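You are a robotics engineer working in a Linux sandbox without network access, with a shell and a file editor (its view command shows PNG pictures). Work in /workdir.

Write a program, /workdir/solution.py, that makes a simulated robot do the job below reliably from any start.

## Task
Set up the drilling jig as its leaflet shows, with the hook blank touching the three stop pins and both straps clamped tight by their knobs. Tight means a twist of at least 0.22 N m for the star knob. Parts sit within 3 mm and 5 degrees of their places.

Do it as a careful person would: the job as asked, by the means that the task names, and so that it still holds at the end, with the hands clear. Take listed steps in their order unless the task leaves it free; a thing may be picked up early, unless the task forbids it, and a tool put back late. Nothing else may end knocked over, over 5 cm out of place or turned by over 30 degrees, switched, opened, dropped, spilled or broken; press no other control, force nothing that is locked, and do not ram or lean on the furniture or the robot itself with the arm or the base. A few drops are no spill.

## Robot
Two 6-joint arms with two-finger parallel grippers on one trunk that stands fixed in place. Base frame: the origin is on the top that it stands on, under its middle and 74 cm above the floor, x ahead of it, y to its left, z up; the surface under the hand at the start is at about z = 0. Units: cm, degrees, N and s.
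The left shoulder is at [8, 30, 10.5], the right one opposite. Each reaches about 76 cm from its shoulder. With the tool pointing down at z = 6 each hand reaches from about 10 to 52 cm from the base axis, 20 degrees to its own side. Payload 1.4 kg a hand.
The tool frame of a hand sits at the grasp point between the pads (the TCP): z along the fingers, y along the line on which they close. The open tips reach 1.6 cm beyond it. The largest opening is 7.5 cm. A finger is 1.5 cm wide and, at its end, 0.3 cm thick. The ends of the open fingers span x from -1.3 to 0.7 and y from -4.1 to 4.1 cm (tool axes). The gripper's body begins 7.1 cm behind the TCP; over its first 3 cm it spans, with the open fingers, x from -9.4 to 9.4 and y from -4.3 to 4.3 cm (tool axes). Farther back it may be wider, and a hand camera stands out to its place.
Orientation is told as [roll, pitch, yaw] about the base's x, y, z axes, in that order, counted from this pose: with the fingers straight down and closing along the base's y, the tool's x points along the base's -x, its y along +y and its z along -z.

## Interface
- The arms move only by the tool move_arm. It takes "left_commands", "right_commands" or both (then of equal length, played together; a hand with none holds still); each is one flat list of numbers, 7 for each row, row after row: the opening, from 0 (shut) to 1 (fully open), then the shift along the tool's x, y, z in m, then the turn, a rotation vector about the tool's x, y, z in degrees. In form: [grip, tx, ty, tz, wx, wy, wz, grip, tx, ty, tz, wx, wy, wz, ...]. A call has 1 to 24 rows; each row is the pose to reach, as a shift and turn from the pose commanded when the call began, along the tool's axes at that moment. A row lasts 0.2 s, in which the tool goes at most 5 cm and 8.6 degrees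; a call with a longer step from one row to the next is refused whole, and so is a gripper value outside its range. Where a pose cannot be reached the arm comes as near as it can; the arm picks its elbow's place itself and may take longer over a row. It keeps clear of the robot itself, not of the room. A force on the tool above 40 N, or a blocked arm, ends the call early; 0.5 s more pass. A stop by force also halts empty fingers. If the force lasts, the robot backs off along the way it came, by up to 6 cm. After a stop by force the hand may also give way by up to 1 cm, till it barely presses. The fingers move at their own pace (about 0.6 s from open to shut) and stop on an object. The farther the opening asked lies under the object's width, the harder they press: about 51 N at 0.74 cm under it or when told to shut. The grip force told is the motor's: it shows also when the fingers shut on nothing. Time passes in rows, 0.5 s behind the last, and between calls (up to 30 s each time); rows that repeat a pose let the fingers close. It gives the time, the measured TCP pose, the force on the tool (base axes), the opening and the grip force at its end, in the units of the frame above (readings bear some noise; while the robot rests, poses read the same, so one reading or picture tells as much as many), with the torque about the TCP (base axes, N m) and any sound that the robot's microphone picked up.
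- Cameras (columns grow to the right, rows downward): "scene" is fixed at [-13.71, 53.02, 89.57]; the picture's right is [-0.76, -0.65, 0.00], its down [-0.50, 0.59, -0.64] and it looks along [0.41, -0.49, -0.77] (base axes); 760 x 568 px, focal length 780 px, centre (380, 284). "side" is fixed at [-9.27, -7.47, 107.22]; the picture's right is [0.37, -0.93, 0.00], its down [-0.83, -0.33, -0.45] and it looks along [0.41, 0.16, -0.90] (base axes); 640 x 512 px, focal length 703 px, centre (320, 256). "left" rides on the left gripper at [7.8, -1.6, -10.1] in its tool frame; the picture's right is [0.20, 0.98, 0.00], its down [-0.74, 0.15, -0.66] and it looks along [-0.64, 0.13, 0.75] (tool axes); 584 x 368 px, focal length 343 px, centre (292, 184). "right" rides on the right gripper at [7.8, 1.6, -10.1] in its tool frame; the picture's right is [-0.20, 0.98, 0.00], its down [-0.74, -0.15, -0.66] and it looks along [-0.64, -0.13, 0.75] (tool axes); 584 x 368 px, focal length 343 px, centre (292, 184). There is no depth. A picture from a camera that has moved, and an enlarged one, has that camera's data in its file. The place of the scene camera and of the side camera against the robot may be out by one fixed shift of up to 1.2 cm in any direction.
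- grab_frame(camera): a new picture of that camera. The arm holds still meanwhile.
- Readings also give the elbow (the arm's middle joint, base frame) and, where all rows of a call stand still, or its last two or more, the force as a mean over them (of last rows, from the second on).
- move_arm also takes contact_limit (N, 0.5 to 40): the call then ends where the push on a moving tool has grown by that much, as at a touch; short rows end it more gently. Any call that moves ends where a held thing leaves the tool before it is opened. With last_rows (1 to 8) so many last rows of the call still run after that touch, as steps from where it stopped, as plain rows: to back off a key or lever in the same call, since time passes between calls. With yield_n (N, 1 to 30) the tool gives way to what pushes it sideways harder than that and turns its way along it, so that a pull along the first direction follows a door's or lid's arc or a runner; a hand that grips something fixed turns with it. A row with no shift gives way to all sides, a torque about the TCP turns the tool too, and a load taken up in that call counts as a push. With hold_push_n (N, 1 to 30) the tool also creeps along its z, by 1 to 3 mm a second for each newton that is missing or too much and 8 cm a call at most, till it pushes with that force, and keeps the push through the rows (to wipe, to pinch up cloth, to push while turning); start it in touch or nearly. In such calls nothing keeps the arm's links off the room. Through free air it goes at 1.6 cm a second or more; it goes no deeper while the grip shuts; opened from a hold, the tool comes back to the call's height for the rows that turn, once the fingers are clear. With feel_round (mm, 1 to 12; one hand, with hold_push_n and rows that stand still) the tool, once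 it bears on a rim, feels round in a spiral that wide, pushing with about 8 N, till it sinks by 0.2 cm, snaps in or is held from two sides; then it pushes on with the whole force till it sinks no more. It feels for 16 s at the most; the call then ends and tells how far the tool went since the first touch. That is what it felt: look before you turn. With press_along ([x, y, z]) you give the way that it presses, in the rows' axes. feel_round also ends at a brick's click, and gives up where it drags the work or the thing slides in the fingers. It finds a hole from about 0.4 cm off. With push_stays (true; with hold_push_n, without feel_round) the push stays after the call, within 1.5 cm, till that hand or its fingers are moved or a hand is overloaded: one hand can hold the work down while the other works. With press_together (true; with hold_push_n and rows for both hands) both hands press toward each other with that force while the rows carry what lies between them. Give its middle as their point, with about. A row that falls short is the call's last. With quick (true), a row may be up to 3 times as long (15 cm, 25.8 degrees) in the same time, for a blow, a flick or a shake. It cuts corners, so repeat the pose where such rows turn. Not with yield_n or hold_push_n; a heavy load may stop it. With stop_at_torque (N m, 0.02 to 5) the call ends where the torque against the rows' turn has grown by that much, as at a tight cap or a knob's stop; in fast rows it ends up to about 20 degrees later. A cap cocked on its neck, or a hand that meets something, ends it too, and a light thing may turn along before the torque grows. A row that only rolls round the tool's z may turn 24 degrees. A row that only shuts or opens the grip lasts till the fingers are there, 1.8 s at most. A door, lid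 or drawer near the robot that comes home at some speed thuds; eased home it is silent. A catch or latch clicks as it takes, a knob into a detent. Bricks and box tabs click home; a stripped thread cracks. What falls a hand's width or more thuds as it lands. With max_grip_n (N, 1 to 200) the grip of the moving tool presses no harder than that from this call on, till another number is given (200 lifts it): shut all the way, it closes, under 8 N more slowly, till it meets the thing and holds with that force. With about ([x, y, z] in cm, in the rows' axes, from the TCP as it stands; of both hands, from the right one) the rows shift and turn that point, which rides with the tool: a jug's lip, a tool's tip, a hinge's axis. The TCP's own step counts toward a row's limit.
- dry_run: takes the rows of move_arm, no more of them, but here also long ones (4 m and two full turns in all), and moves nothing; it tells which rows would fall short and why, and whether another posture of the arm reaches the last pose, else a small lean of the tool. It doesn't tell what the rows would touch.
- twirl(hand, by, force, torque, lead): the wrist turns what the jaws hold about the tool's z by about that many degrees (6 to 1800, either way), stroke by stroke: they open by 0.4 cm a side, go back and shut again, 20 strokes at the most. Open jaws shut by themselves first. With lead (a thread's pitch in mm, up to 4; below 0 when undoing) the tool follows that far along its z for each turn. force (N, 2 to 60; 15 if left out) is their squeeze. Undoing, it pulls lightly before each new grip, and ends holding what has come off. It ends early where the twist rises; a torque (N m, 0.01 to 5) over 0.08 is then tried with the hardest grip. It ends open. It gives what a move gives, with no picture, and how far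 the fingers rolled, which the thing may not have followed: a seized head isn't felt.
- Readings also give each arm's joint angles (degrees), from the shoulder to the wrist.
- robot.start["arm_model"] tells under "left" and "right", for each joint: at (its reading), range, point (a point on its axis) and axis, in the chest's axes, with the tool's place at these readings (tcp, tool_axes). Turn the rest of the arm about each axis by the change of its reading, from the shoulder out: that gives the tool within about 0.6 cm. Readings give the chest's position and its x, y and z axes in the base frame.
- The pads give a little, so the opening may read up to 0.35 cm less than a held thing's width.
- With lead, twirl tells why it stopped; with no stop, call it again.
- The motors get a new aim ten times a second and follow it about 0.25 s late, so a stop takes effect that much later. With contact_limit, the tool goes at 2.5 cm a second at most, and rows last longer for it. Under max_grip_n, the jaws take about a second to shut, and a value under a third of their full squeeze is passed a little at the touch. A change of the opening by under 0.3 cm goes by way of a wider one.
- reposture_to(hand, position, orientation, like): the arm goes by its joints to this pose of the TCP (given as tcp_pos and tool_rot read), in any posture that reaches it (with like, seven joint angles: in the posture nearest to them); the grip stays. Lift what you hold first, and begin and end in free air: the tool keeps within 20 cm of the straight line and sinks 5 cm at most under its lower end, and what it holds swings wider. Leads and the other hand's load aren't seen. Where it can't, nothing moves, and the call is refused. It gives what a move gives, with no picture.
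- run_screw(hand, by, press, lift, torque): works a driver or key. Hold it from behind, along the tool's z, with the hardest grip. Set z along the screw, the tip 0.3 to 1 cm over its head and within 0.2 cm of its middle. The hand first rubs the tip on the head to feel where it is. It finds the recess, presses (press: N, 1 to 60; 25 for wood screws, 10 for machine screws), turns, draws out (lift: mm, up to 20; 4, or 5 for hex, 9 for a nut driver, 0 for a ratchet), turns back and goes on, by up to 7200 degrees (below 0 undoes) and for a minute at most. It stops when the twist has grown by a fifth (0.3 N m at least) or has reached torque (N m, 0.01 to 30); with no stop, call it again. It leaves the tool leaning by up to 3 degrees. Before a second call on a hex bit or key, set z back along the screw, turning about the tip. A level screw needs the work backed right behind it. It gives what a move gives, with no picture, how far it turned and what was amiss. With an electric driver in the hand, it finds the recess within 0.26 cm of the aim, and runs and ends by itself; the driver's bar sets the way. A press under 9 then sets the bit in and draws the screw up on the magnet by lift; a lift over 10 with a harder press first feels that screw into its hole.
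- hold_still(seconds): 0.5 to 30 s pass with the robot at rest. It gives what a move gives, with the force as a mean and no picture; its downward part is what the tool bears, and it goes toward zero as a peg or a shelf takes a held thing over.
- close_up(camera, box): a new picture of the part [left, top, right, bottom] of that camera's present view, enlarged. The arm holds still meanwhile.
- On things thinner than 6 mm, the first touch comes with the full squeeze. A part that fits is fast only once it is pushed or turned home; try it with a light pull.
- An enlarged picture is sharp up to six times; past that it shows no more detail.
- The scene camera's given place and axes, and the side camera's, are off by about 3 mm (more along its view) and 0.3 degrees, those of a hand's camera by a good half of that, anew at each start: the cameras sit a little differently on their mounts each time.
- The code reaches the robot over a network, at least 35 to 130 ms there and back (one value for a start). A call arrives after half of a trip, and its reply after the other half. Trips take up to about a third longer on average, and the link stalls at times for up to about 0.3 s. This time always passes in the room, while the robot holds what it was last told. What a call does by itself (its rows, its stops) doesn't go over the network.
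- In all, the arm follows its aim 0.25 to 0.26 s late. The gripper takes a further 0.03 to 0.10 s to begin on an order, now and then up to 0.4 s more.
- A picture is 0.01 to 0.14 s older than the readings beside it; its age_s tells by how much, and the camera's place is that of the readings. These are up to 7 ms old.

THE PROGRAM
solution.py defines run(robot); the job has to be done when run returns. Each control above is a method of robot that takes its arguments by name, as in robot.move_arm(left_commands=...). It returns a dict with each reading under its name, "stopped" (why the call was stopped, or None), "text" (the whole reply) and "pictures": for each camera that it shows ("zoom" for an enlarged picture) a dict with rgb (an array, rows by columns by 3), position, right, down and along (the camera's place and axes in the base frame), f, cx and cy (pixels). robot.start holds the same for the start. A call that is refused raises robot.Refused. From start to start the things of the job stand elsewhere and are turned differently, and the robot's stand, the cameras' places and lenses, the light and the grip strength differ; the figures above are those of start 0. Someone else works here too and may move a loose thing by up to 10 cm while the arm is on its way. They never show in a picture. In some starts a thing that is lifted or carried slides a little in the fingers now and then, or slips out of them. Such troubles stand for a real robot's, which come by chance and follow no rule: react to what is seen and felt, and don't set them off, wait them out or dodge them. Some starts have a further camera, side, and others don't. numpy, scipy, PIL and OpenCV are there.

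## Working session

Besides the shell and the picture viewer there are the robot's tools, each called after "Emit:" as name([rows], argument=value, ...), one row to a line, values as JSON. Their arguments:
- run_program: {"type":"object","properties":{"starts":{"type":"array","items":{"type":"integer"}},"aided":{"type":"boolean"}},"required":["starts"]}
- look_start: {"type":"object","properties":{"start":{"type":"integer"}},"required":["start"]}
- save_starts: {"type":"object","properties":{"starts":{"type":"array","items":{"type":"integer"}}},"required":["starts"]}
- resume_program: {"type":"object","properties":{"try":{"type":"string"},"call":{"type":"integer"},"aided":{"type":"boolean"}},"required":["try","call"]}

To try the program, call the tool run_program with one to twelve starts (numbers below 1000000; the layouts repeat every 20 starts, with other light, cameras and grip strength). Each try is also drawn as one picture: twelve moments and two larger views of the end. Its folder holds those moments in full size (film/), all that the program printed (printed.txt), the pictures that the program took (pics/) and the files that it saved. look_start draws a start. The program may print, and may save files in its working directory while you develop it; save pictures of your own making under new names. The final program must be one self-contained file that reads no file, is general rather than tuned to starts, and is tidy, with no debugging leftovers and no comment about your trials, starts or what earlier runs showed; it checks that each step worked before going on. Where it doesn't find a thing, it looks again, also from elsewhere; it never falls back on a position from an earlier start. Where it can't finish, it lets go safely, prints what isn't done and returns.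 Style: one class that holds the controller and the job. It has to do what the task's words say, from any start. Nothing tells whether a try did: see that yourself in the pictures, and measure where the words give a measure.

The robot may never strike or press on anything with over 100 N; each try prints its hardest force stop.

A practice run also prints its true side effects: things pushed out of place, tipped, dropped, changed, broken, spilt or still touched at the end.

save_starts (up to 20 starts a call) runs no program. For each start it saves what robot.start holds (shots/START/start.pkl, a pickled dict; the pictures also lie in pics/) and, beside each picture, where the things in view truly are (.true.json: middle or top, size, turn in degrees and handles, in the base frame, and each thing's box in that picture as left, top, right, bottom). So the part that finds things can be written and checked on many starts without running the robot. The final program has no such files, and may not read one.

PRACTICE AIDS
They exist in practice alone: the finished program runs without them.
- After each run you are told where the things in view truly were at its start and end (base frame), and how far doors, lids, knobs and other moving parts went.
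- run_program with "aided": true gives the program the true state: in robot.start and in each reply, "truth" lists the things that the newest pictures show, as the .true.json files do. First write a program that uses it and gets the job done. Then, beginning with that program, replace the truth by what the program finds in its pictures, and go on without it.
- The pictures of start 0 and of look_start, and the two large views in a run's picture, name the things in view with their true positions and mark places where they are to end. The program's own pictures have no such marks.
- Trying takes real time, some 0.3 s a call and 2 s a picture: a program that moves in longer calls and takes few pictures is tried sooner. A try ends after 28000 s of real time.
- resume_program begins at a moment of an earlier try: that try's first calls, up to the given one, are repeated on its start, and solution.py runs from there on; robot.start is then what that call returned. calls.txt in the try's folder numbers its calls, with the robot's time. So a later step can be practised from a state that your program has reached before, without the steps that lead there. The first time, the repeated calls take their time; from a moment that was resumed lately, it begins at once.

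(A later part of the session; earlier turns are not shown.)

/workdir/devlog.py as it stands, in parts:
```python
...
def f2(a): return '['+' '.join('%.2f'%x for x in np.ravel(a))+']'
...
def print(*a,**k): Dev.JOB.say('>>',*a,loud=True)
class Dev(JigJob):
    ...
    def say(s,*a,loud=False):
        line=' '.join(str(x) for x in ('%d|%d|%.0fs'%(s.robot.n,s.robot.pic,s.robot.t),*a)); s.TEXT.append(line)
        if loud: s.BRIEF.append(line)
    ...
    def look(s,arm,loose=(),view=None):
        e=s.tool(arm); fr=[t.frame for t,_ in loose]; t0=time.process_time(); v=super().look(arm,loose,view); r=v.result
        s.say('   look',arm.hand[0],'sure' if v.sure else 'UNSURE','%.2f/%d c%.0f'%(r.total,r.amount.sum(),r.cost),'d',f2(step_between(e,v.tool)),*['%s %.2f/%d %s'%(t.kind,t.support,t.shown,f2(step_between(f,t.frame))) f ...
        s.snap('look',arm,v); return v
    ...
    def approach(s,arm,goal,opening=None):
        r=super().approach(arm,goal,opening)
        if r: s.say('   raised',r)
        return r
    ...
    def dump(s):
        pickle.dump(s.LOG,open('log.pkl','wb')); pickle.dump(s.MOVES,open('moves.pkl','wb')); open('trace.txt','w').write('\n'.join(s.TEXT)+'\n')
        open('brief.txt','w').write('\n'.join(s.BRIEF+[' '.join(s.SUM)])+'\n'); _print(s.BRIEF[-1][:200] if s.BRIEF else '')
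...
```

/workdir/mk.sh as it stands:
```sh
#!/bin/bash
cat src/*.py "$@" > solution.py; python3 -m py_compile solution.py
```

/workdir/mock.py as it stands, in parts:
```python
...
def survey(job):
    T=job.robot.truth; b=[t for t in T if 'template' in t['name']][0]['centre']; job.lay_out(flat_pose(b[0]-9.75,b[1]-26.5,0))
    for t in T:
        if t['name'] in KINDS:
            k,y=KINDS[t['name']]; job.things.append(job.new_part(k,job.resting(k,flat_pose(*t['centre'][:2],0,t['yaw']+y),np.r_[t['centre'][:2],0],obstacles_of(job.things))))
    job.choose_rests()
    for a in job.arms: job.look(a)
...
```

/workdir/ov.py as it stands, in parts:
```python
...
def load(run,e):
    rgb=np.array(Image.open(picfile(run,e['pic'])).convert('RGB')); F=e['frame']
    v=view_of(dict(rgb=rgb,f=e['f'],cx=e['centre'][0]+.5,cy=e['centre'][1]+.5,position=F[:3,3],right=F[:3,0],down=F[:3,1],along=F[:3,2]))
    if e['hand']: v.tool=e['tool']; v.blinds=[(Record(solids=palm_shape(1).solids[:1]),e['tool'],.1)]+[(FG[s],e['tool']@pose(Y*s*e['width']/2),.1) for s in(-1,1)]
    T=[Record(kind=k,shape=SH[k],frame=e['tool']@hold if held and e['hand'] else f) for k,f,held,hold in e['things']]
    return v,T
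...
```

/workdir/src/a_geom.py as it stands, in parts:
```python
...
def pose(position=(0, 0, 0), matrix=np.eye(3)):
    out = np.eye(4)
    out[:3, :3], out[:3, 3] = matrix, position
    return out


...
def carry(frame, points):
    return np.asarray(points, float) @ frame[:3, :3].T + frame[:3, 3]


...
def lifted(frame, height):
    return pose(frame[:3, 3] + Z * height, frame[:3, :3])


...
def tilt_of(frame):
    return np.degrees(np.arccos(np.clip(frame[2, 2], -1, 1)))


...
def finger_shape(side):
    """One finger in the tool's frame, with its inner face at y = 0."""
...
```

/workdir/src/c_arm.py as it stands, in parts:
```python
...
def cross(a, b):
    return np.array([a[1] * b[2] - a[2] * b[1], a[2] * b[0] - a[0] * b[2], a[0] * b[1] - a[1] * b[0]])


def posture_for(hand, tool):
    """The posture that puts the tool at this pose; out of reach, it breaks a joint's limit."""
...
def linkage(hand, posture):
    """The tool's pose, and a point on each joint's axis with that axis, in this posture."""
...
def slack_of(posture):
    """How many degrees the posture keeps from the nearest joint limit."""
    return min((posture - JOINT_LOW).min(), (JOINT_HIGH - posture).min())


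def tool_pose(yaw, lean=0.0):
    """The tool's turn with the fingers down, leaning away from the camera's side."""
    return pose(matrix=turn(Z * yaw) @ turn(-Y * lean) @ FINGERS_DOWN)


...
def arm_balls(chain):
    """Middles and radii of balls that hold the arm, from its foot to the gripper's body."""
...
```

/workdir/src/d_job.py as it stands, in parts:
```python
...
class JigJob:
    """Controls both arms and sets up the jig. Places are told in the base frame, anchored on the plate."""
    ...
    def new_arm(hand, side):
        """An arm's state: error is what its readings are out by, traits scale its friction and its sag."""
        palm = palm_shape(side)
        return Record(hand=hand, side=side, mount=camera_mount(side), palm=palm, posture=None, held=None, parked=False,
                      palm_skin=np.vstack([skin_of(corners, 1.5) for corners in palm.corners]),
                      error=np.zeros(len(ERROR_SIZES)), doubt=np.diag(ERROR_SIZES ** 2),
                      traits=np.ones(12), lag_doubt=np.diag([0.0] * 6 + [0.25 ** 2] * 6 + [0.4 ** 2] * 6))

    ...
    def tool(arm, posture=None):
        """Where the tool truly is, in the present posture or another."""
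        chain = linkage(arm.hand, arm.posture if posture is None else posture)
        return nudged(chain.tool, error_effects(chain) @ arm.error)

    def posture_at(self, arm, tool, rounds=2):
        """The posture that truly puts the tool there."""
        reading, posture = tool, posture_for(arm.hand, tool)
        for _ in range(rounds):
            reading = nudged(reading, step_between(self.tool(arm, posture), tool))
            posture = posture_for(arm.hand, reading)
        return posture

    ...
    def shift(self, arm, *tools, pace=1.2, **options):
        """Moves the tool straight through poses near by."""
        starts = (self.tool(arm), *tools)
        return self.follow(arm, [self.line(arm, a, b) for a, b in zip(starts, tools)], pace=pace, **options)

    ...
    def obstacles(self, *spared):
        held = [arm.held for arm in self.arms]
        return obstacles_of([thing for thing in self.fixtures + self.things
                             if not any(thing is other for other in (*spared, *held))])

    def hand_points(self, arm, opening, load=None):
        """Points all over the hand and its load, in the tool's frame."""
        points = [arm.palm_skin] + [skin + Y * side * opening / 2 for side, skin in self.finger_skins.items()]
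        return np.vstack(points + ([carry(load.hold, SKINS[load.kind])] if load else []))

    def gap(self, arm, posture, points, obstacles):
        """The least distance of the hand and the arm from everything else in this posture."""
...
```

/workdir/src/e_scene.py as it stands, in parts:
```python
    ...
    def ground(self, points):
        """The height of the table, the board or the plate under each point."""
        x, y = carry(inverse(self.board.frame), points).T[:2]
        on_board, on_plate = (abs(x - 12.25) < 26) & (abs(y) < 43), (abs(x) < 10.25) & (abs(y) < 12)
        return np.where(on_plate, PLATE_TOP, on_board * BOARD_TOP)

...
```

Emit:
run_program(starts=[12,3], aided=true)

```text
start 12: the program ran to its end; ended at 248 s after 112 calls; force stops 0; side effects: jig pin2 is still touched; picture: runs/012_start12/film.png
truly, at the start (base frame, cm): stop pin middle [21.0, 22.5, 3.5], turned -90.0 degrees; stop pin middle [21.0, 28.0, 3.5], turned -90.0 degrees; stop pin middle [21.0, 33.5, 3.5], turned -90.0 degrees; hook blank middle [29.5, 30.5, 2.2], turned -87.0 degrees; drilling template middle [39.5, 30.5, 2.5], turned -90.0 degrees; small drill bush middle [41.6, -21.0, 2.2], turned -105.0 degrees; large drill bush middle [18.6, -40.8, 1.1], turned 10.0 degrees; heel block middle [52.1, -29.6, 2.5], turned 44.0 degrees; clamp strap middle [26.8, -19.5, 2.7], turned 0.0 degrees; heel block middle [35.7, -38.2, 2.5], turned -81.0 degrees; clamp strap middle [33.6, -19.5, 2.7], turned 0.0 degrees; star knob middle [23.5, -31.5, 3.3], turned -90.0 degrees; star knob middle [32.5, -31.5, 3.3], turned -90.0 degrees; drilling jig project board middle [42.0, 4.0, 1.4], turned -90.0 degrees; jig plate middle [29.7, 4.0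, 4.4], turned -90.0 degrees; drilling jig leaflet middle [58.2, 4.0, 14.5], turned -90.0 degrees
truly, at the end (base frame, cm): stop pin middle [21.5, 8.0, 3.9], turned -107.0 degrees; stop pin middle [21.5, 0.0, 3.9], turned -151.0 degrees; stop pin middle [23.9, 24.7, 4.2], turned -91.0 degrees; hook blank middle [29.5, 30.5, 2.2], turned -87.0 degrees; drilling template middle [39.5, 30.5, 2.5], turned -90.0 degrees; small drill bush middle [41.6, -21.0, 2.2], turned -105.0 degrees; large drill bush middle [18.6, -40.8, 1.1], turned 10.0 degrees; heel block middle [52.1, -29.6, 2.5], turned 44.0 degrees; clamp strap middle [26.8, -19.5, 2.7], turned 0.0 degrees; heel block middle [35.7, -38.2, 2.5], turned -81.0 degrees; clamp strap middle [33.6, -19.5, 2.7], turned 0.0 degrees; star knob middle [23.5, -31.5, 3.3], turned -90.0 degrees; star knob middle [32.5, -31.5, 3.3], turned -90.0 degrees; jig plate middle [29.7, 4.0, 4.4], turned -90.0 degrees; drilling jig project board middle [42.0, 4.0, 1.4], turned -90.0 degrees; drilling jig leaflet middle [58.2, 4.0, 14.5], turned -90.0 degrees
112|57|248s CRASH

start 3: the program ran to its end; ended at 477 s after 271 calls; force stops 0; side effects: jig pin0 is still touched; picture: runs/012_start3/film.png
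truly, at the start (base frame, cm): stop pin middle [26.0, 32.5, 3.5], turned -90.0 degrees; stop pin middle [26.0, 38.0, 3.5], turned -90.0 degrees; stop pin middle [26.0, 43.5, 3.5], turned -90.0 degrees; hook blank middle [34.5, 40.5, 2.2], turned -87.0 degrees; drilling template middle [44.5, 40.5, 2.5], turned -90.0 degrees; small drill bush middle [25.1, -26.3, 2.2], turned -167.0 degrees; large drill bush middle [18.6, 17.1, 1.0], turned 168.0 degrees; heel block middle [47.0, -18.9, 2.5], turned 26.0 degrees; clamp strap middle [31.8, -9.5, 2.7], turned 0.0 degrees; heel block middle [21.8, -19.3, 2.5], turned 12.0 degrees; clamp strap middle [38.6, -9.5, 2.7], turned 0.0 degrees; star knob middle [28.5, -21.5, 3.3], turned -90.0 degrees; star knob middle [37.5, -21.5, 3.3], turned -90.0 degrees; jig plate middle [34.7, 14.0, 4.4], turned -90.0 degrees; drilling jig project board middle [47.0, 14.0, 1.4], turned -90.0 degrees; drilling jig leaflet middle [63.2, 14.0, 14.5], turned -90.0 degrees
truly, at the end (base frame, cm): stop pin middle [14.5, -0.4, 13.3], turned 140.0 degrees; stop pin middle [26.5, 10.0, 3.9], turned -78.0 degrees; stop pin middle [26.5, 18.0, 3.9], turned -165.0 degrees; hook blank middle [34.5, 40.5, 2.2], turned -87.0 degrees; drilling template middle [44.5, 40.5, 2.5], turned -90.0 degrees; small drill bush middle [25.1, -26.3, 2.2], turned -167.0 degrees; large drill bush middle [18.6, 17.1, 1.0], turned 168.0 degrees; heel block middle [47.0, -18.9, 2.5], turned 26.0 degrees; clamp strap middle [31.8, -9.5, 2.7], turned 0.0 degrees; heel block middle [21.8, -19.3, 2.5], turned 12.0 degrees; clamp strap middle [38.6, -9.5, 2.7], turned 0.0 degrees; star knob middle [28.5, -21.5, 3.3], turned -90.0 degrees; star knob middle [37.5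, -21.5, 3.3], turned -90.0 degrees; jig plate middle [34.8, 14.0, 4.4], turned -90.0 degrees; drilling jig project board middle [47.0, 14.0, 1.4], turned -90.0 degrees
271|115|477s >> Not done: stop pins in their holes; blank against the pins; template over the front pins; bushes in the template; heel blocks on their pegs; straps over the studs; knobs tight.
```

```bash
cd /workdir; for k in 12 3; do echo == $k; cut -c1-230 runs/012_start$k/brief.txt; done
```

```text
== 12
35|32|128s   found right large bush [18.36 -40.60 1.11] tilt 90 true[18.64 -41.45] y10 t90 z-0.4
48|36|155s DROP pin from [26.52 25.35 6.01] now [21.04 21.85] t0 z[1.2, 5.7] [21.04 27.35] t0 z[1.2, 5.7] [23.94 23.95] t90 z[1.0, 2.4]
50|36|157s >> Trouble: the pin has slipped out of the fingers.
55|38|162s   found left pin [21.74 24.03 1.61] tilt 90 true[23.94 23.95] y-90 t90 z1.0
82|47|206s DROP pin from [21.57 20.93 4.41] now [21.54 20.85] t0 z[2.6, 7.1] [21.54 -0.65] t0 z[1.6, 6.1] [23.94 23.95] t90 z[1.0, 2.4]
84|47|208s >> Trouble: the pin has slipped out of the fingers.
89|49|212s   found left pin [21.59 20.90 2.46] tilt 0 true[21.54 20.85] y-93 t0 z2.6
111|57|246s >> Trouble: there is no clear way for the arm.
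112|57|248s Traceback (most recent call last):
  File "solution.py", line 1759, in attempt
    return action(*arguments)
  File "solution.py", line 1791, in fit_in
    arm = self.bring(kind, goal)
  File "solution.py", line 1570, in bring
    self.carry_on(arm)
    ~~~~~~~~~~~~~^^^^^
  File "solution.py", line 1976, in carry_on
    s.armed=s.todo; s.todo=False; s.park(s.other(arm)); return super().carry_on(arm)
                                                               ~~~~~~~~~~~~~~~~^^^^^
  File "solution.py", line 1557, in carry_on
    rise = self.approach(arm, over @ inverse(leg.part.hold))
  File "solution.py", line 1923, in approach
    r=super().approach(arm,goal,opening)
  File "solution.py", line 995, in approach
    self.travel(arm, lifted(goal, rise), opening)
    ~~~~~~~~~~~^^^^^^^^^^^^^^^^^^^^^^^^^^^^^^^^^^
  File "solution.py", line 982, in travel
    raise Trouble("there is no clear way for the arm")
<run_path>.Trouble: there is no clear way for the arm

During handling of the above exception, another exception occurred:

Traceback (most recent call last):
  File "solution.py", line 1996, in run
    try: j.work()
         ~~~~~~^^
  File "solution.py", line 1858, in work
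    for _ in self.steps():
             ~~~~~~~~~~^^
  File "solution.py", line 1821, in steps
    pins = [self.install("pin", self.on_plate(x, y, HOLE_BOTTOM)) for x, y in PIN_HOLES]
            ~~~~~~~~~~~~^^^^^^^^^^^^^^^^^^^^^^^^^^^^^^^^^^^^^^^^^
  File "solution.py", line 1974, in install
    s.todo=kind in s.KINDS; return super().install(kind,goal)
                                   ~~~~~~~~~~~~~~~^^^^^^^^^^^
  File "solution.py", line 1927, in install
    s.say('==',kind); s.pecks=0; s.route=''; p=super().install(kind,goal); d=step_between(goal,p.frame)
                                               ~~~~~~~~~~~~~~~^^^^^^^^^^^
  File "solution.py", line 1816, in install
    self.attempt(self.fit_in, kind, goal)
    ~~~~~~~~~~~~^^^^^^^^^^^^^^^^^^^^^^^^^
  File "solution.py", line 1764, in attempt
    self.attempt_quietly(self.back_off, arm)
    ~~~~~~~~~~~~~~~~~~~~^^^^^^^^^^^^^^^^^^^^
  File "solution.py", line 1769, in attempt_quietly
    action(*arguments)
    ~~~~~~^^^^^^^^^^^^
  File "solution.py", line 1774, in back_off
    self.relax(arm)
    ~~~~~~~~~~^^^^^
  File "solution.py", line 926, in relax
    self.send(arm, [arm.posture])
    ~~~~~~~~~^^^^^^^^^^^^^^^^^^^^
  File "solution.py", line 1982, in send
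    super().send(arm,aims[:k]); at=s.held_frame(arm)[:3,3]; super().send(arm,aims[k:k+2],arm.width+1.2)
                                                            ~~~~~~~~~~~~^^^^^^^^^^^^^^^^^^^^^^^^^^^^^^^
  File "solution.py", line 1898, in send
    before=(arm.aim,arm.posture); st=super().send(arm,aims,opening,**o)
                                     ~~~~~~~~~~~~^^^^^^^^^^^^^^^^^^^^^^
  File "solution.py", line 887, in send
    return reply["stopped"]
           ^^^^^
UnboundLocalError: cannot access local variable 'reply' where it is not associated with a value

112|57|248s CRASH
pin:l0l0/1 pin:l0l0/1
== 3
28|19|85s DROP pin from [30.10 16.70 4.63] now [26.17 31.51] t0 z[1.2, 5.7] [29.07 14.91] t90 z[2.6, 4.0]
30|19|88s >> Trouble: the pin has slipped out of the fingers.
36|22|92s   found left pin [28.19 12.93 3.15] tilt 90 true[29.07 14.91] y153 t90 z2.6
46|26|114s    held pin 0.85 d [0.10 0.01 0.05 -0.05 0.21 0.04] w 0.88 true[17.67 0.41] y-94 t2 z1.1 [17.79 0.19 1.14]
51|26|121s   released pin 90>1 lean -36 at [18.04 -0.17 -0.03] tilt 1
56|30|125s   found left pin [17.93 -0.01 -0.06] tilt 1 true[17.97 0.01] y-93 t0 z0.0
87|40|173s DROP pin from [27.72 26.03 4.38] now [30.87 30.21] t90 z[1.0, 2.4] [26.67 9.01] t0 z[1.6, 6.1] [26.17 42.51] t0 z[1.2, 5.7]
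89|40|175s >> Trouble: the pin has slipped out of the fingers.
94|42|180s   found left pin [33.02 29.74 1.63] tilt 90 true[30.87 30.21] y75 t90 z1.0
122|51|228s DROP pin from [29.20 21.84 10.87] now [18.27 24.71] t90 z[-0.2, 1.2] [26.67 9.01] t0 z[1.6, 6.1] [26.67 17.01] t0 z[1.6, 6.1]
124|51|230s >> Trouble: the pin has slipped out of the fingers.
142|65|244s   found side pin [20.38 24.34 0.44] tilt 90 true[18.27 24.71] y-93 t90 z-0.2
152|69|270s    held pin 0.94 d [-1.11 -0.02 1.34 0.23 -0.23 -0.14] w 0.86 true[14.07 4.11] y-179 t90 z1.2 [14.03 1.31 0.18]
156|69|275s   released pin 90>90 lean -22 at [13.94 1.94 0.44] tilt 90
161|73|278s   found left pin [14.38 2.44 0.44] tilt 90 true[14.37 4.71] y-180 t90 z0.0
175|77|313s    look r UNSURE 0.38/2 c0 d [0.00 0.00 0.00 0.00 0.00 0.00] 0.1s
175|77|313s    held pin 0.94 d [-0.16 -0.01 0.11 0.03 -0.30 -0.02] w 0.85 true[10.07 -3.99] y95 t178 z2.7 [10.28 -3.92 2.63]
178|77|317s >> Trouble: something is in the way of the pin.
181|78|320s    look r UNSURE 0.58/2 c0 d [0.00 0.00 0.00 0.00 0.00 0.00] 0.1s
183|79|326s    held pin 0.62 d [-0.00 -0.01 0.00 0.02 -0.95 -0.03] w 0.85 true[13.77 -0.49] y150 t91 z7.3 [15.29 1.81 7.87]
189|80|335s   released pin 90>90 lean 40 at [15.17 2.14 0.44] tilt 91
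199|88|344s   found side pin [12.97 -2.47 0.44] tilt 90 true[13.87 -0.29] y150 t90 z-0.1
208|91|368s    held pin 0.84 d [0.17 -0.06 -0.36 0.54 -1.20 0.57] w 0.87 true[13.77 -0.29] y152 t90 z2.4 [14.90 1.56 3.08]
211|92|375s    look r UNSURE 0.00/0 c0 d [0.00 0.00 0.00 0.00 0.00 0.00] 0.0s
211|92|375s    held pin 0.94 d [-0.47 -0.03 0.57 -0.00 -0.31 -0.29] w 0.87 true[10.27 -3.79] y80 t179 z2.5 [9.96 -4.03 2.17]
214|92|380s >> Trouble: something is in the way of the pin.
217|93|383s    look r UNSURE 0.42/6 c1 d [0.00 0.00 0.00 0.00 0.00 0.00] 0.0s
219|94|389s    held pin 0.77 d [0.00 -0.01 0.00 0.06 -0.80 -0.00] w 0.87 true[13.47 -0.49] y150 t91 z7.3 [15.08 1.89 7.82]
225|95|397s   released pin 90>90 lean 40 at [15.12 1.95 0.44] tilt 90
235|103|406s   found side pin [12.66 -2.67 0.43] tilt 90 true[13.57 -0.49] y150 t90 z-0.1
242|105|427s    force [-3.2  7.5 22.4]
243|105|428s    force [-6.3  9.5 25.3]
244|105|429s    force [-3.2  7.7 21.5]
245|105|431s >> Trouble: the pin did not come between the fingers.
253|109|445s   found scene pin [13.41 -3.41 0.44] tilt 90 true[14.67 -1.49] y138 t90 z-0.2
262|112|465s >> Trouble: there is no clear way for the arm.
265|113|469s >> Cannot go on: the pin will not go to its place.
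265|113|469s >> Trouble: there is no clear way for the arm.
268|114|473s >> Trouble: there is no clear way for the arm.
271|115|477s >> Not done: stop pins in their holes; blank against the pins; template over the front pins; bushes in the template; heel blocks on their pegs; straps over the studs; knobs tight.
pin:l0l-36l0/6 pin:l0l0/2
```

```bash
cd /workdir && awk -F'|' '$1>=162 && $1<=181' runs/012_start3/trace.txt | cut -c1-220; echo; awk -F'|' '$1>=100' runs/012_start12/trace.txt | cut -c1-220 | head -14
```

```text
165|73|295s    raised 1.5
166|74|295s    look r sure 0.46/592 c6 d [-0.46 -0.95 -0.66 -1.36 -0.03 -0.20] pin 0.58/43 [0.09 0.11 0.00 0.06 -0.00 -1.13] 1.7s
168|75|299s    look r sure 0.43/492 c12 d [-0.08 0.06 -0.18 -0.17 -0.04 0.27] pin 0.69/40 [-0.04 0.24 0.01 0.03 -0.00 2.01] 0.3s
172|76|303s    look r sure 0.48/563 c1 d [-0.05 -0.07 -0.12 -0.24 -0.09 0.02] 0.5s
172|76|303s    held pin 0.56 d [0.01 -0.03 -0.03 0.15 -0.34 0.06] w 0.85 true[14.47 4.61] y-179 t91 z2.1 [14.37 7.08 2.58]
174|76|313s    raised 1.5
175|77|313s    look r UNSURE 0.38/2 c0 d [0.00 0.00 0.00 0.00 0.00 0.00] 0.1s
175|77|313s    held pin 0.94 d [-0.16 -0.01 0.11 0.03 -0.30 -0.02] w 0.85 true[10.07 -3.99] y95 t178 z2.7 [10.28 -3.92 2.63]
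178|77|317s      lowered pin [-0.07 0.09 0.52 -0.03 -0.02 -0.07] F [3.2 0.7 7.1]
178|77|317s >> Trouble: something is in the way of the pin.
181|78|320s    look r UNSURE 0.58/2 c0 d [0.00 0.00 0.00 0.00 0.00 0.00] 0.1s
181|78|320s    held pin 0.94 d [-0.00 -0.01 0.01 0.05 -0.03 0.01] w 0.85 true[9.87 -3.99] y95 t179 z3.9 [10.00 -3.94 3.81]

101|53|231s      lowered pin [-0.00 -0.09 -0.05 -0.05 0.09 -0.08] F [0.  0.8 1.7]
104|54|234s    look l sure 0.69/900 c1 d [-0.03 -0.02 -0.00 -0.00 0.02 0.05] pin 0.71/32 [-0.02 0.00 -0.05 -0.07 -0.37 0.00] 0.4s
104|54|234s RESULT pin l0l0 pecks 1 [-0.02 0.00 -0.07] tilt 0.4 0.71 true[21.54 7.35] y-107 t0 z1.6
104|54|234s == pin
104|54|234s   plan pin left lean 22 VIA [13.12 9.95 0.44] cost 5.2 [21.74 24.03 1.61] 1.8s
106|55|241s    look l sure 0.67/679 c3 d [-0.04 -0.01 -0.02 -0.02 0.24 0.06] pin 0.82/65 [0.05 -0.07 0.01 0.00 -0.32 0.42] 0.4s
108|56|243s    look l sure 0.66/611 c6 d [-0.03 0.02 -0.01 0.01 0.25 0.10] pin 0.74/66 [-0.02 -0.04 0.02 -0.00 -0.41 -0.20] 0.3s
111|57|246s    look l sure 0.67/578 c3 d [-0.04 0.03 -0.03 -0.01 0.27 0.10] 0.4s
111|57|246s    held pin 0.64 d [-0.01 0.03 -0.05 0.07 0.57 0.29] w 0.83 true[23.94 24.05] y-91 t89 z3.5 [21.78 24.06 4.18]
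111|57|246s >> Trouble: there is no clear way for the arm.
112|57|248s Traceback (most recent call last):
<run_path>.Trouble: there is no clear way for the arm
During handling of the above exception, another exception occurred:
Traceback (most recent call last):
```

View /workdir/runs/012_start3/film.png

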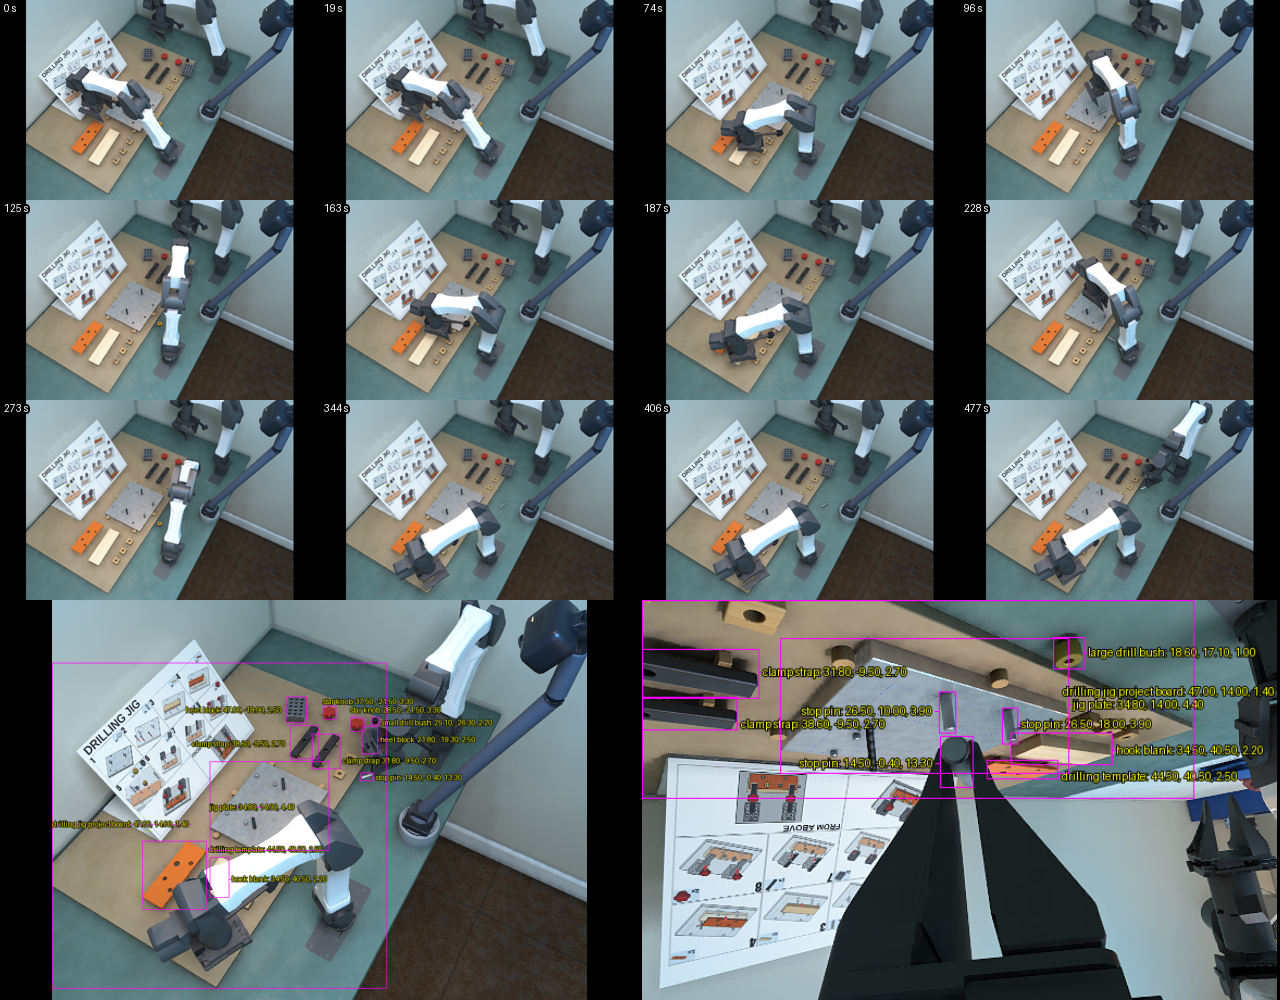

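```bash
cd /workdir && cat > t18.py <<'EOF'
import sys,pickle,glob
exec(''.join(open(p).read() for p in sorted(glob.glob('src/*.py'))))
np.set_printoptions(precision=2,suppress=True,linewidth=200)
M=pickle.load(open(f'runs/{sys.argv[1]}/moves.pkl','rb'))
for m in M:
    if int(sys.argv[2])<=m['n']<=int(sys.argv[3]):
        arm=JigJob.new_arm(m['hand'],1 if m['hand']=='right' else -1); T=m['tool']
        pts=np.vstack([arm.palm_skin]+[np.vstack(finger_shape(s).corners)+Y*s*m['width']/2 for s in(-1,1)]); P=carry(T,pts); i=P[:,2].argmin(); b,r=arm_balls(linkage(m['hand'],m['posture']))
        print(m['n'],m['hand'][0],'q',m['posture'].round(0),'aim-q',m['aims'][-1]-m['posture'],'tcp',T[:3,3],'lean %.0f'%(180-tilt_of(T)),'low',pts[i],P[i],'F',m['force'],'T',m['torque'])
EOF
python3 t18.py 012_start3 174 180; python3 t18.py 012_start3 43 50;  python3 t18.py 012_start3 239 244; ls runs/012_start3/film runs/012_start3/pics | head -20
```

```text
174 r q [ 53.  31. 101.  82.  37.  41.] aim-q [-0.11  0.55 -0.19  0.58  0.77 -0.1 ] tcp [11.45 -3.91  7.25] lean 49 low [-9.4  -2.82 -6.  ] [22.16 -6.76  4.15] F [-0.9 -0.2  0. ] T [ 0.02 -0.06  0.03]
176 r q [ 53.  34. 103.  78.  38.  40.] aim-q [-0.01  0.63  0.37 -0.25  0.46 -0.28] tcp [11.23 -3.94  5.14] lean 49 low [-9.4  -2.82 -6.  ] [21.91 -6.75  1.9 ] F [-0.3  0.   0.2] T [-0.06  0.04  0.01]
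177 r q [ 53.  34. 103.  78.  38.  40.] aim-q [-0.18  1.32  0.77 -1.38  0.39 -0.13] tcp [11.23 -3.9   5.1 ] lean 49 low [-9.4  -2.82 -6.  ] [21.89 -6.75  1.85] F [0.4 0.3 4.7] T [-0.08 -0.59  0.15]
178 r q [ 53.  34. 103.  78.  38.  41.] aim-q [-0.02  1.65  0.82 -1.77  0.07 -0.33] tcp [11.21 -3.89  5.09] lean 49 low [-9.4  -2.82 -6.  ] [21.87 -6.74  1.83] F [3.2 0.7 7.1] T [-0.11 -0.82  0.11]
179 r q [ 53.  34. 103.  78.  38.  40.] aim-q [-0.08  0.02  0.09 -0.19  0.07  0.13] tcp [11.18 -3.91  5.14] lean 49 low [-9.4  -2.82 -6.  ] [21.85 -6.73  1.89] F [ 1.6  0.8 -0.6] T [-0.01  0.    0.04]
180 r q [ 53.  30. 100.  84.  38.  40.] aim-q [ 0.1  -0.7  -0.53  0.82  0.12 -0.16] tcp [11.24 -3.92  8.42] lean 49 low [-9.4  -2.82 -6.  ] [21.91 -6.73  5.18] F [ 0.4  0.9 -1.8] T [ 0.06 -0.05 -0.01]
45 l q [-77. -26. 153.  -2.  14.  -7.] aim-q [ 0.13  0.68  0.   -0.67  0.33 -0.29] tcp [17.01  1.49  5.41] lean 53 low [10.6  0.1 -8.6] [10.56 13.08  2.22] F [-1.5  2.8 -0.9] T [-0.03 -0.03 -0.03]
47 l q [-77. -25. 155.  -5.  14.  -7.] aim-q [ 0.22  0.43  0.29 -0.78 -0.15 -0.47] tcp [17.3   1.47  4.67] lean 53 low [10.6 -3.3 -8.6] [ 7.81 11.29  1.41] F [-1.3  3.3  1.1] T [ 0.11  0.01 -0.02]
48 l q [-76. -25. 155.  -6.  14.  -7.] aim-q [ 0.11 -0.09 -0.11 -0.09 -0.27 -0.5 ] tcp [17.29  1.24  4.83] lean 53 low [10.6  0.1 -8.6] [10.79 12.76  1.45] F [-1.   1.4 -1. ] T [ 0.03 -0.02  0.01]
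49 l q [-76. -24. 156.  -8.  13.  -7.] aim-q [-0.11  0.55  0.4  -0.26  0.27 -0.32] tcp [17.31  1.12  4.29] lean 53 low [10.6  0.1 -8.6] [10.81 12.63  0.89] F [-1.6  0.3  0.3] T [0.15 0.01 0.02]
50 l q [-76. -24. 156.  -8.  13.  -7.] aim-q [ 0.08 -0.05 -0.03  0.17 -0.11 -0.08] tcp [17.32  1.09  4.29] lean 54 low [10.6  0.1 -8.6] [10.83 12.6   0.88] F [ 0.1 -0.9 -1.8] T [-0.08  0.    0.  ]
239 l q [ -52.   -4.  147.   18.  -31. -112.] aim-q [-0.05  1.5   0.87 -2.05 -0.45  0.26] tcp [14.75  1.12  2.39] lean 36 low [-0.71  1.54  1.56] [13.25  1.6   0.71] F [-1.7  2.9 12. ] T [ 1.14 -0.79  0.47]
241 l q [ -52.   -4.  147.   18.  -31. -113.] aim-q [-0.25  1.16  1.14 -2.25  0.16 -0.42] tcp [14.74  1.09  2.4 ] lean 36 low [-0.71 -1.53  1.56] [15.9   0.03  0.71] F [-3.9  6.  16. ] T [ 1.7  -1.11  0.63]
242 l q [ -52.   -4.  148.   17.  -31. -114.] aim-q [-0.08  1.41  0.75 -1.27  0.34  0.75] tcp [14.82  0.94  2.43] lean 36 low [-0.71 -1.52  1.56] [15.98 -0.1   0.75] F [-3.2  7.5 22.4] T [ 2.35 -1.48  0.85]
243 l q [ -51.   -4.  148.   17.  -32. -113.] aim-q [-0.31  0.78  0.59 -1.15  1.28  0.68] tcp [14.77  1.06  2.3 ] lean 37 low [-0.71 -1.52  1.56] [15.91  0.02  0.6 ] F [-6.3  9.5 25.3] T [ 2.56 -1.59  1.12]
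244 l q [ -51.   -3.  147.   14.  -32. -113.] aim-q [-0.07  0.19  0.84  2.44  1.01  0.05] tcp [15.42  0.18  2.76] lean 38 low [-0.71  0.27  1.56] [15.04 -0.07  1.08] F [-3.2  7.7 21.5] T [ 2.26 -1.24  0.72]
runs/012_start3/film:
00_0s.png
01_19s.png
02_74s.png
03_96s.png
04_125s.png
05_163s.png
06_187s.png
07_228s.png
08_273s.png
09_344s.png
10_406s.png
11_477s.png

runs/012_start3/pics:
000_left.json
000_left.png
000_right.json
000_right.png
000_scene.json
```

```bash
cd /workdir && cat >> t18.py <<'EOF'
        if len(sys.argv)>4:
            print('   axes',T[:3,0],T[:3,2]); 
            for p in [(-9.4,0,-6),(-9.4,4.3,-6.7),(-9.4,-4.3,-6.7),(10.6,1.6*arm.side-1.7,-8.6),(10.6,1.6*arm.side+1.7,-8.6)]: print('   ',p,carry(T,p))
EOF
python3 t18.py 012_start3 241 241 v;python3 t18.py 012_start3 178 178 v; python3 - <<'EOF'
from PIL import Image
ims=[Image.open(f'/workdir/{p}') for p in ['start0/pics/000_scene.png','start0/pics/000_side.png']]
import json,glob
print(glob.glob('/workdir/runs/012_start3/film/*'))
a=Image.open('/workdir/runs/012_start3/film/11_477s.png'); print(a.size)
EOF
```

```text
241 l q [ -52.   -4.  147.   18.  -31. -113.] aim-q [-0.25  1.16  1.14 -2.25  0.16 -0.42] tcp [14.74  1.09  2.4 ] lean 36 low [-0.71 -1.53  1.56] [15.9   0.03  0.71] F [-3.9  6.  16. ] T [ 1.7  -1.11  0.63]
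   axes [-0.4  -0.7   0.59] [-0.29 -0.51 -0.81]
    (-9.4, 0, -6) [20.24 10.76  1.73]
    (-9.4, 4.3, -6.7) [16.71 13.25  2.32]
    (-9.4, -4.3, -6.7) [24.18  8.99  2.28]
    (10.6, -3.3, -8.6) [15.92 -3.64 15.57]
    (10.6, 0.09999999999999987, -8.6) [12.96 -1.96 15.59]
178 r q [ 53.  34. 103.  78.  38.  41.] aim-q [-0.02  1.65  0.82 -1.77  0.07 -0.33] tcp [11.21 -3.89  5.09] lean 49 low [-9.4  -2.82 -6.  ] [21.87 -6.74  1.83] F [3.2 0.7 7.1] T [-0.11 -0.82  0.11]
   axes [-0.65  0.    0.76] [-0.76  0.   -0.65]
    (-9.4, 0, -6) [21.88 -3.92  1.84]
    (-9.4, 4.3, -6.7) [22.42  0.38  2.3 ]
    (-9.4, -4.3, -6.7) [22.4  -8.22  2.29]
    (10.6, -0.09999999999999987, -8.6) [10.87 -4.02 18.74]
    (10.6, 3.3, -8.6) [10.88 -0.62 18.74]
['/workdir/runs/012_start3/film/08_273s.png', '/workdir/runs/012_start3/film/05_163s.png', '/workdir/runs/012_start3/film/09_344s.png', '/workdir/runs/012_start3/film/10_406s.png', '/workdir/runs/012_start3/film/06_187s.png', '/workdir/runs/012_start3/film/11_477s.png', '/workdir/runs/012_start3/film/02_74s.png', '/workdir/runs/012_start3/film/00_0s.png', '/workdir/runs/012_start3/film/07_228s.png', '/workdir/runs/012_start3/film/01_19s.png', '/workdir/runs/012_start3/film/04_125s.png', '/workdir/runs/012_start3/film/03_96s.png']
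(640, 400)
```

```bash
cd /workdir && cat > exp5.py <<'EOF'
def run(robot):
    j=Dev(robot); j.SUM=[]; j.route=''
    try:
        j.survey(); arm=j.arms[0]; obs=j.obstacles()
        for lean,op in [(20,1),(42,1),(47,1),(53,1),(60,1),(-30,1),(-36,1),(-42,1),(-42,3.6),(-48,1),(-54,1)]:
            pts=j.hand_points(arm,op); best=None
            for x,y,yaw in product(range(10,20,2),range(-6,11,4),range(0,360,15)):
                T=pose((x,y,0))@tool_pose(yaw,lean); P=carry(T,pts); T=lifted(T,-P[:,2].min()); P=carry(T,pts)
                if slack_of(posture_for(arm.hand,T))<-8: continue
                q=j.posture_at(arm,lifted(T,1.5),1); sl=min(slack_of(q),slack_of(j.posture_at(arm,lifted(T,3),1)))
                if sl>2 and (best is None or sl>best[0]) and j.gap(arm,q,pts,obs)>1.4 and j.ground(P[P[:,2]<2.5]).max()==0 and j.ground(P[P[:,2]<2.5]+X*1.5).max()==0: best=(sl,T)
            if best is None: j.say('no pose',lean,loud=True); continue
            T=best[1]
            try:
                j.approach(arm,lifted(T,2.5),op); v=j.look(arm); j.shift(arm,lifted(T,1.4),pace=.5); hs=[]
                for h in (.8,.2,-.4,-1.0):
                    j.shift(arm,lifted(T,h),pace=.3,free=False); P=carry(j.tool(arm),pts); hs.append('%.2f/%.0f'%(P[:,2].min(),arm.force[2]))
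                    if P[:,2].min()>h+.75: break
                lev=np.cross(arm.force,arm.torque)/(arm.force@arm.force)*100
                j.say('TOUCH',lean,op,v.sure,'%d'%v.result.amount.sum(),*hs,'low',pts[P[:,2].argmin()].round(1),'rel',f2(P[P[:,2].argmin()]-j.tool(arm)[:3,3]),'lever',f2(lev),loud=True)
                j.shift(arm,lifted(T,3),pace=.8)
            except Trouble as t: j.say('trouble',lean,t,loud=True)
    except Exception: j.say(traceback.format_exc(),loud=True)
    j.dump()
EOF
./mk.sh devlog.py exp5.py
```

```text
(no output)
```

Emit:
run_program(starts=[0], aided=true)

```text
start 0: the program ran to its end; ended at 215 s after 88 calls; force stops 0; side effects: none; picture: runs/013_start0/film.png
truly, at the start (base frame, cm): stop pin middle [26.0, 22.5, 3.5], turned -90.0 degrees; stop pin middle [26.0, 28.0, 3.5], turned -90.0 degrees; stop pin middle [26.0, 33.5, 3.5], turned -90.0 degrees; hook blank middle [34.5, 30.5, 2.2], turned -87.0 degrees; drilling template middle [44.5, 30.5, 2.5], turned -90.0 degrees; small drill bush middle [43.7, -13.4, 2.2], turned -9.0 degrees; large drill bush middle [17.8, 5.2, 1.0], turned -83.0 degrees; heel block middle [46.7, -20.4, 2.5], turned -56.0 degrees; clamp strap middle [31.8, -19.5, 2.7], turned 0.0 degrees; heel block middle [49.7, -30.7, 2.5], turned -140.0 degrees; clamp strap middle [38.6, -19.5, 2.7], turned 0.0 degrees; star knob middle [28.5, -31.5, 3.3], turned -90.0 degrees; star knob middle [37.5, -31.5, 3.3], turned -90.0 degrees; jig plate middle [34.7, 4.0, 4.4], turned -90.0 degrees; drilling jig project board middle [47.0, 4.0, 1.4], turned -90.0 degrees; drilling jig leaflet middle [63.2, 4.0, 14.5], turned -90.0 degrees
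truly, at the end (base frame, cm): stop pin middle [26.0, 22.5, 3.5], turned -90.0 degrees; stop pin middle [26.0, 28.0, 3.5], turned -90.0 degrees; stop pin middle [26.0, 33.5, 3.5], turned -90.0 degrees; hook blank middle [34.5, 30.5, 2.2], turned -87.0 degrees; drilling template middle [44.5, 30.5, 2.5], turned -90.0 degrees; small drill bush middle [43.7, -13.4, 2.2], turned -9.0 degrees; large drill bush middle [17.8, 5.2, 1.0], turned -83.0 degrees; heel block middle [46.7, -20.4, 2.5], turned -56.0 degrees; clamp strap middle [31.8, -19.5, 2.7], turned 0.0 degrees; heel block middle [49.7, -30.7, 2.5], turned -140.0 degrees; clamp strap middle [38.6, -19.5, 2.7], turned 0.0 degrees; star knob middle [28.5, -31.5, 3.3], turned -90.0 degrees; star knob middle [37.5, -31.5, 3.3], turned -90.0 degrees; jig plate middle [34.7, 4.0, 4.4], turned -90.0 degrees; drilling jig project board middle [47.0, 4.0, 1.4], turned -90.0 degrees
88|21|215s no pose -54
```

```bash
cd /workdir && cut -c1-200 runs/013_start0/brief.txt
```

```text
21|13|88s TOUCH 20 1 True 666 0.81/2 0.23/1 0.13/8 0.10/11 low [ 0.6 -0.8  1.6] rel [-0.73 -0.19 -1.67] lever [-0.31 0.67 -0.20]
29|14|101s TOUCH 42 1 True 667 0.85/3 0.33/2 0.07/8 0.04/12 low [0.6 0.8 1.6] rel [0.97 -0.16 -1.55] lever [-0.47 1.49 -0.52]
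37|15|112s TOUCH 47 1 True 723 0.87/2 0.31/2 -0.32/2 -0.58/7 low [10.6  0.1 -8.6] rel [-6.67 11.73 -2.07] lever [-0.39 1.37 -1.01]
45|16|123s TOUCH 53 1 True 776 0.79/2 0.26/3 -0.31/2 -0.86/2 low [10.6  0.1 -8.6] rel [-6.54 11.52 -3.31] lever [-1.43 1.52 1.67]
53|17|134s TOUCH 60 1 True 779 0.75/1 0.10/1 -0.37/1 -1.05/1 low [10.6 -3.3 -8.6] rel [-9.24 9.39 -4.86] lever [1.72 2.87 0.57]
63|18|160s TOUCH -30 1 True 70 0.80/1 0.32/4 0.30/10 0.25/17 low [-0.7 -0.8  1.6] rel [0.38 -0.68 -1.71] lever [0.67 0.97 -0.69]
71|19|177s TOUCH -36 1 True 43 0.80/1 0.43/2 0.42/5 low [-0.7  0.8  1.6] rel [0.47 0.69 -1.68] lever [0.97 0.58 0.15]
80|20|202s    force [-7.2 15.  32.5]
80|20|202s TOUCH -42 1 True 66 0.88/4 0.76/18 0.64/32 low [-9.4 -2.9 -6. ] rel [7.84 8.20 -1.99] lever [8.07 8.62 -2.19]
87|21|213s    force [-7.9 11.7 28.5]
87|21|213s TOUCH -42 3.6 True 67 0.85/5 0.81/18 0.63/28 low [-9.4 -4.2 -6. ] rel [9.02 7.54 -1.97] lever [9.22 8.74 -1.04]
88|21|215s no pose -48
88|21|215s no pose -54
```

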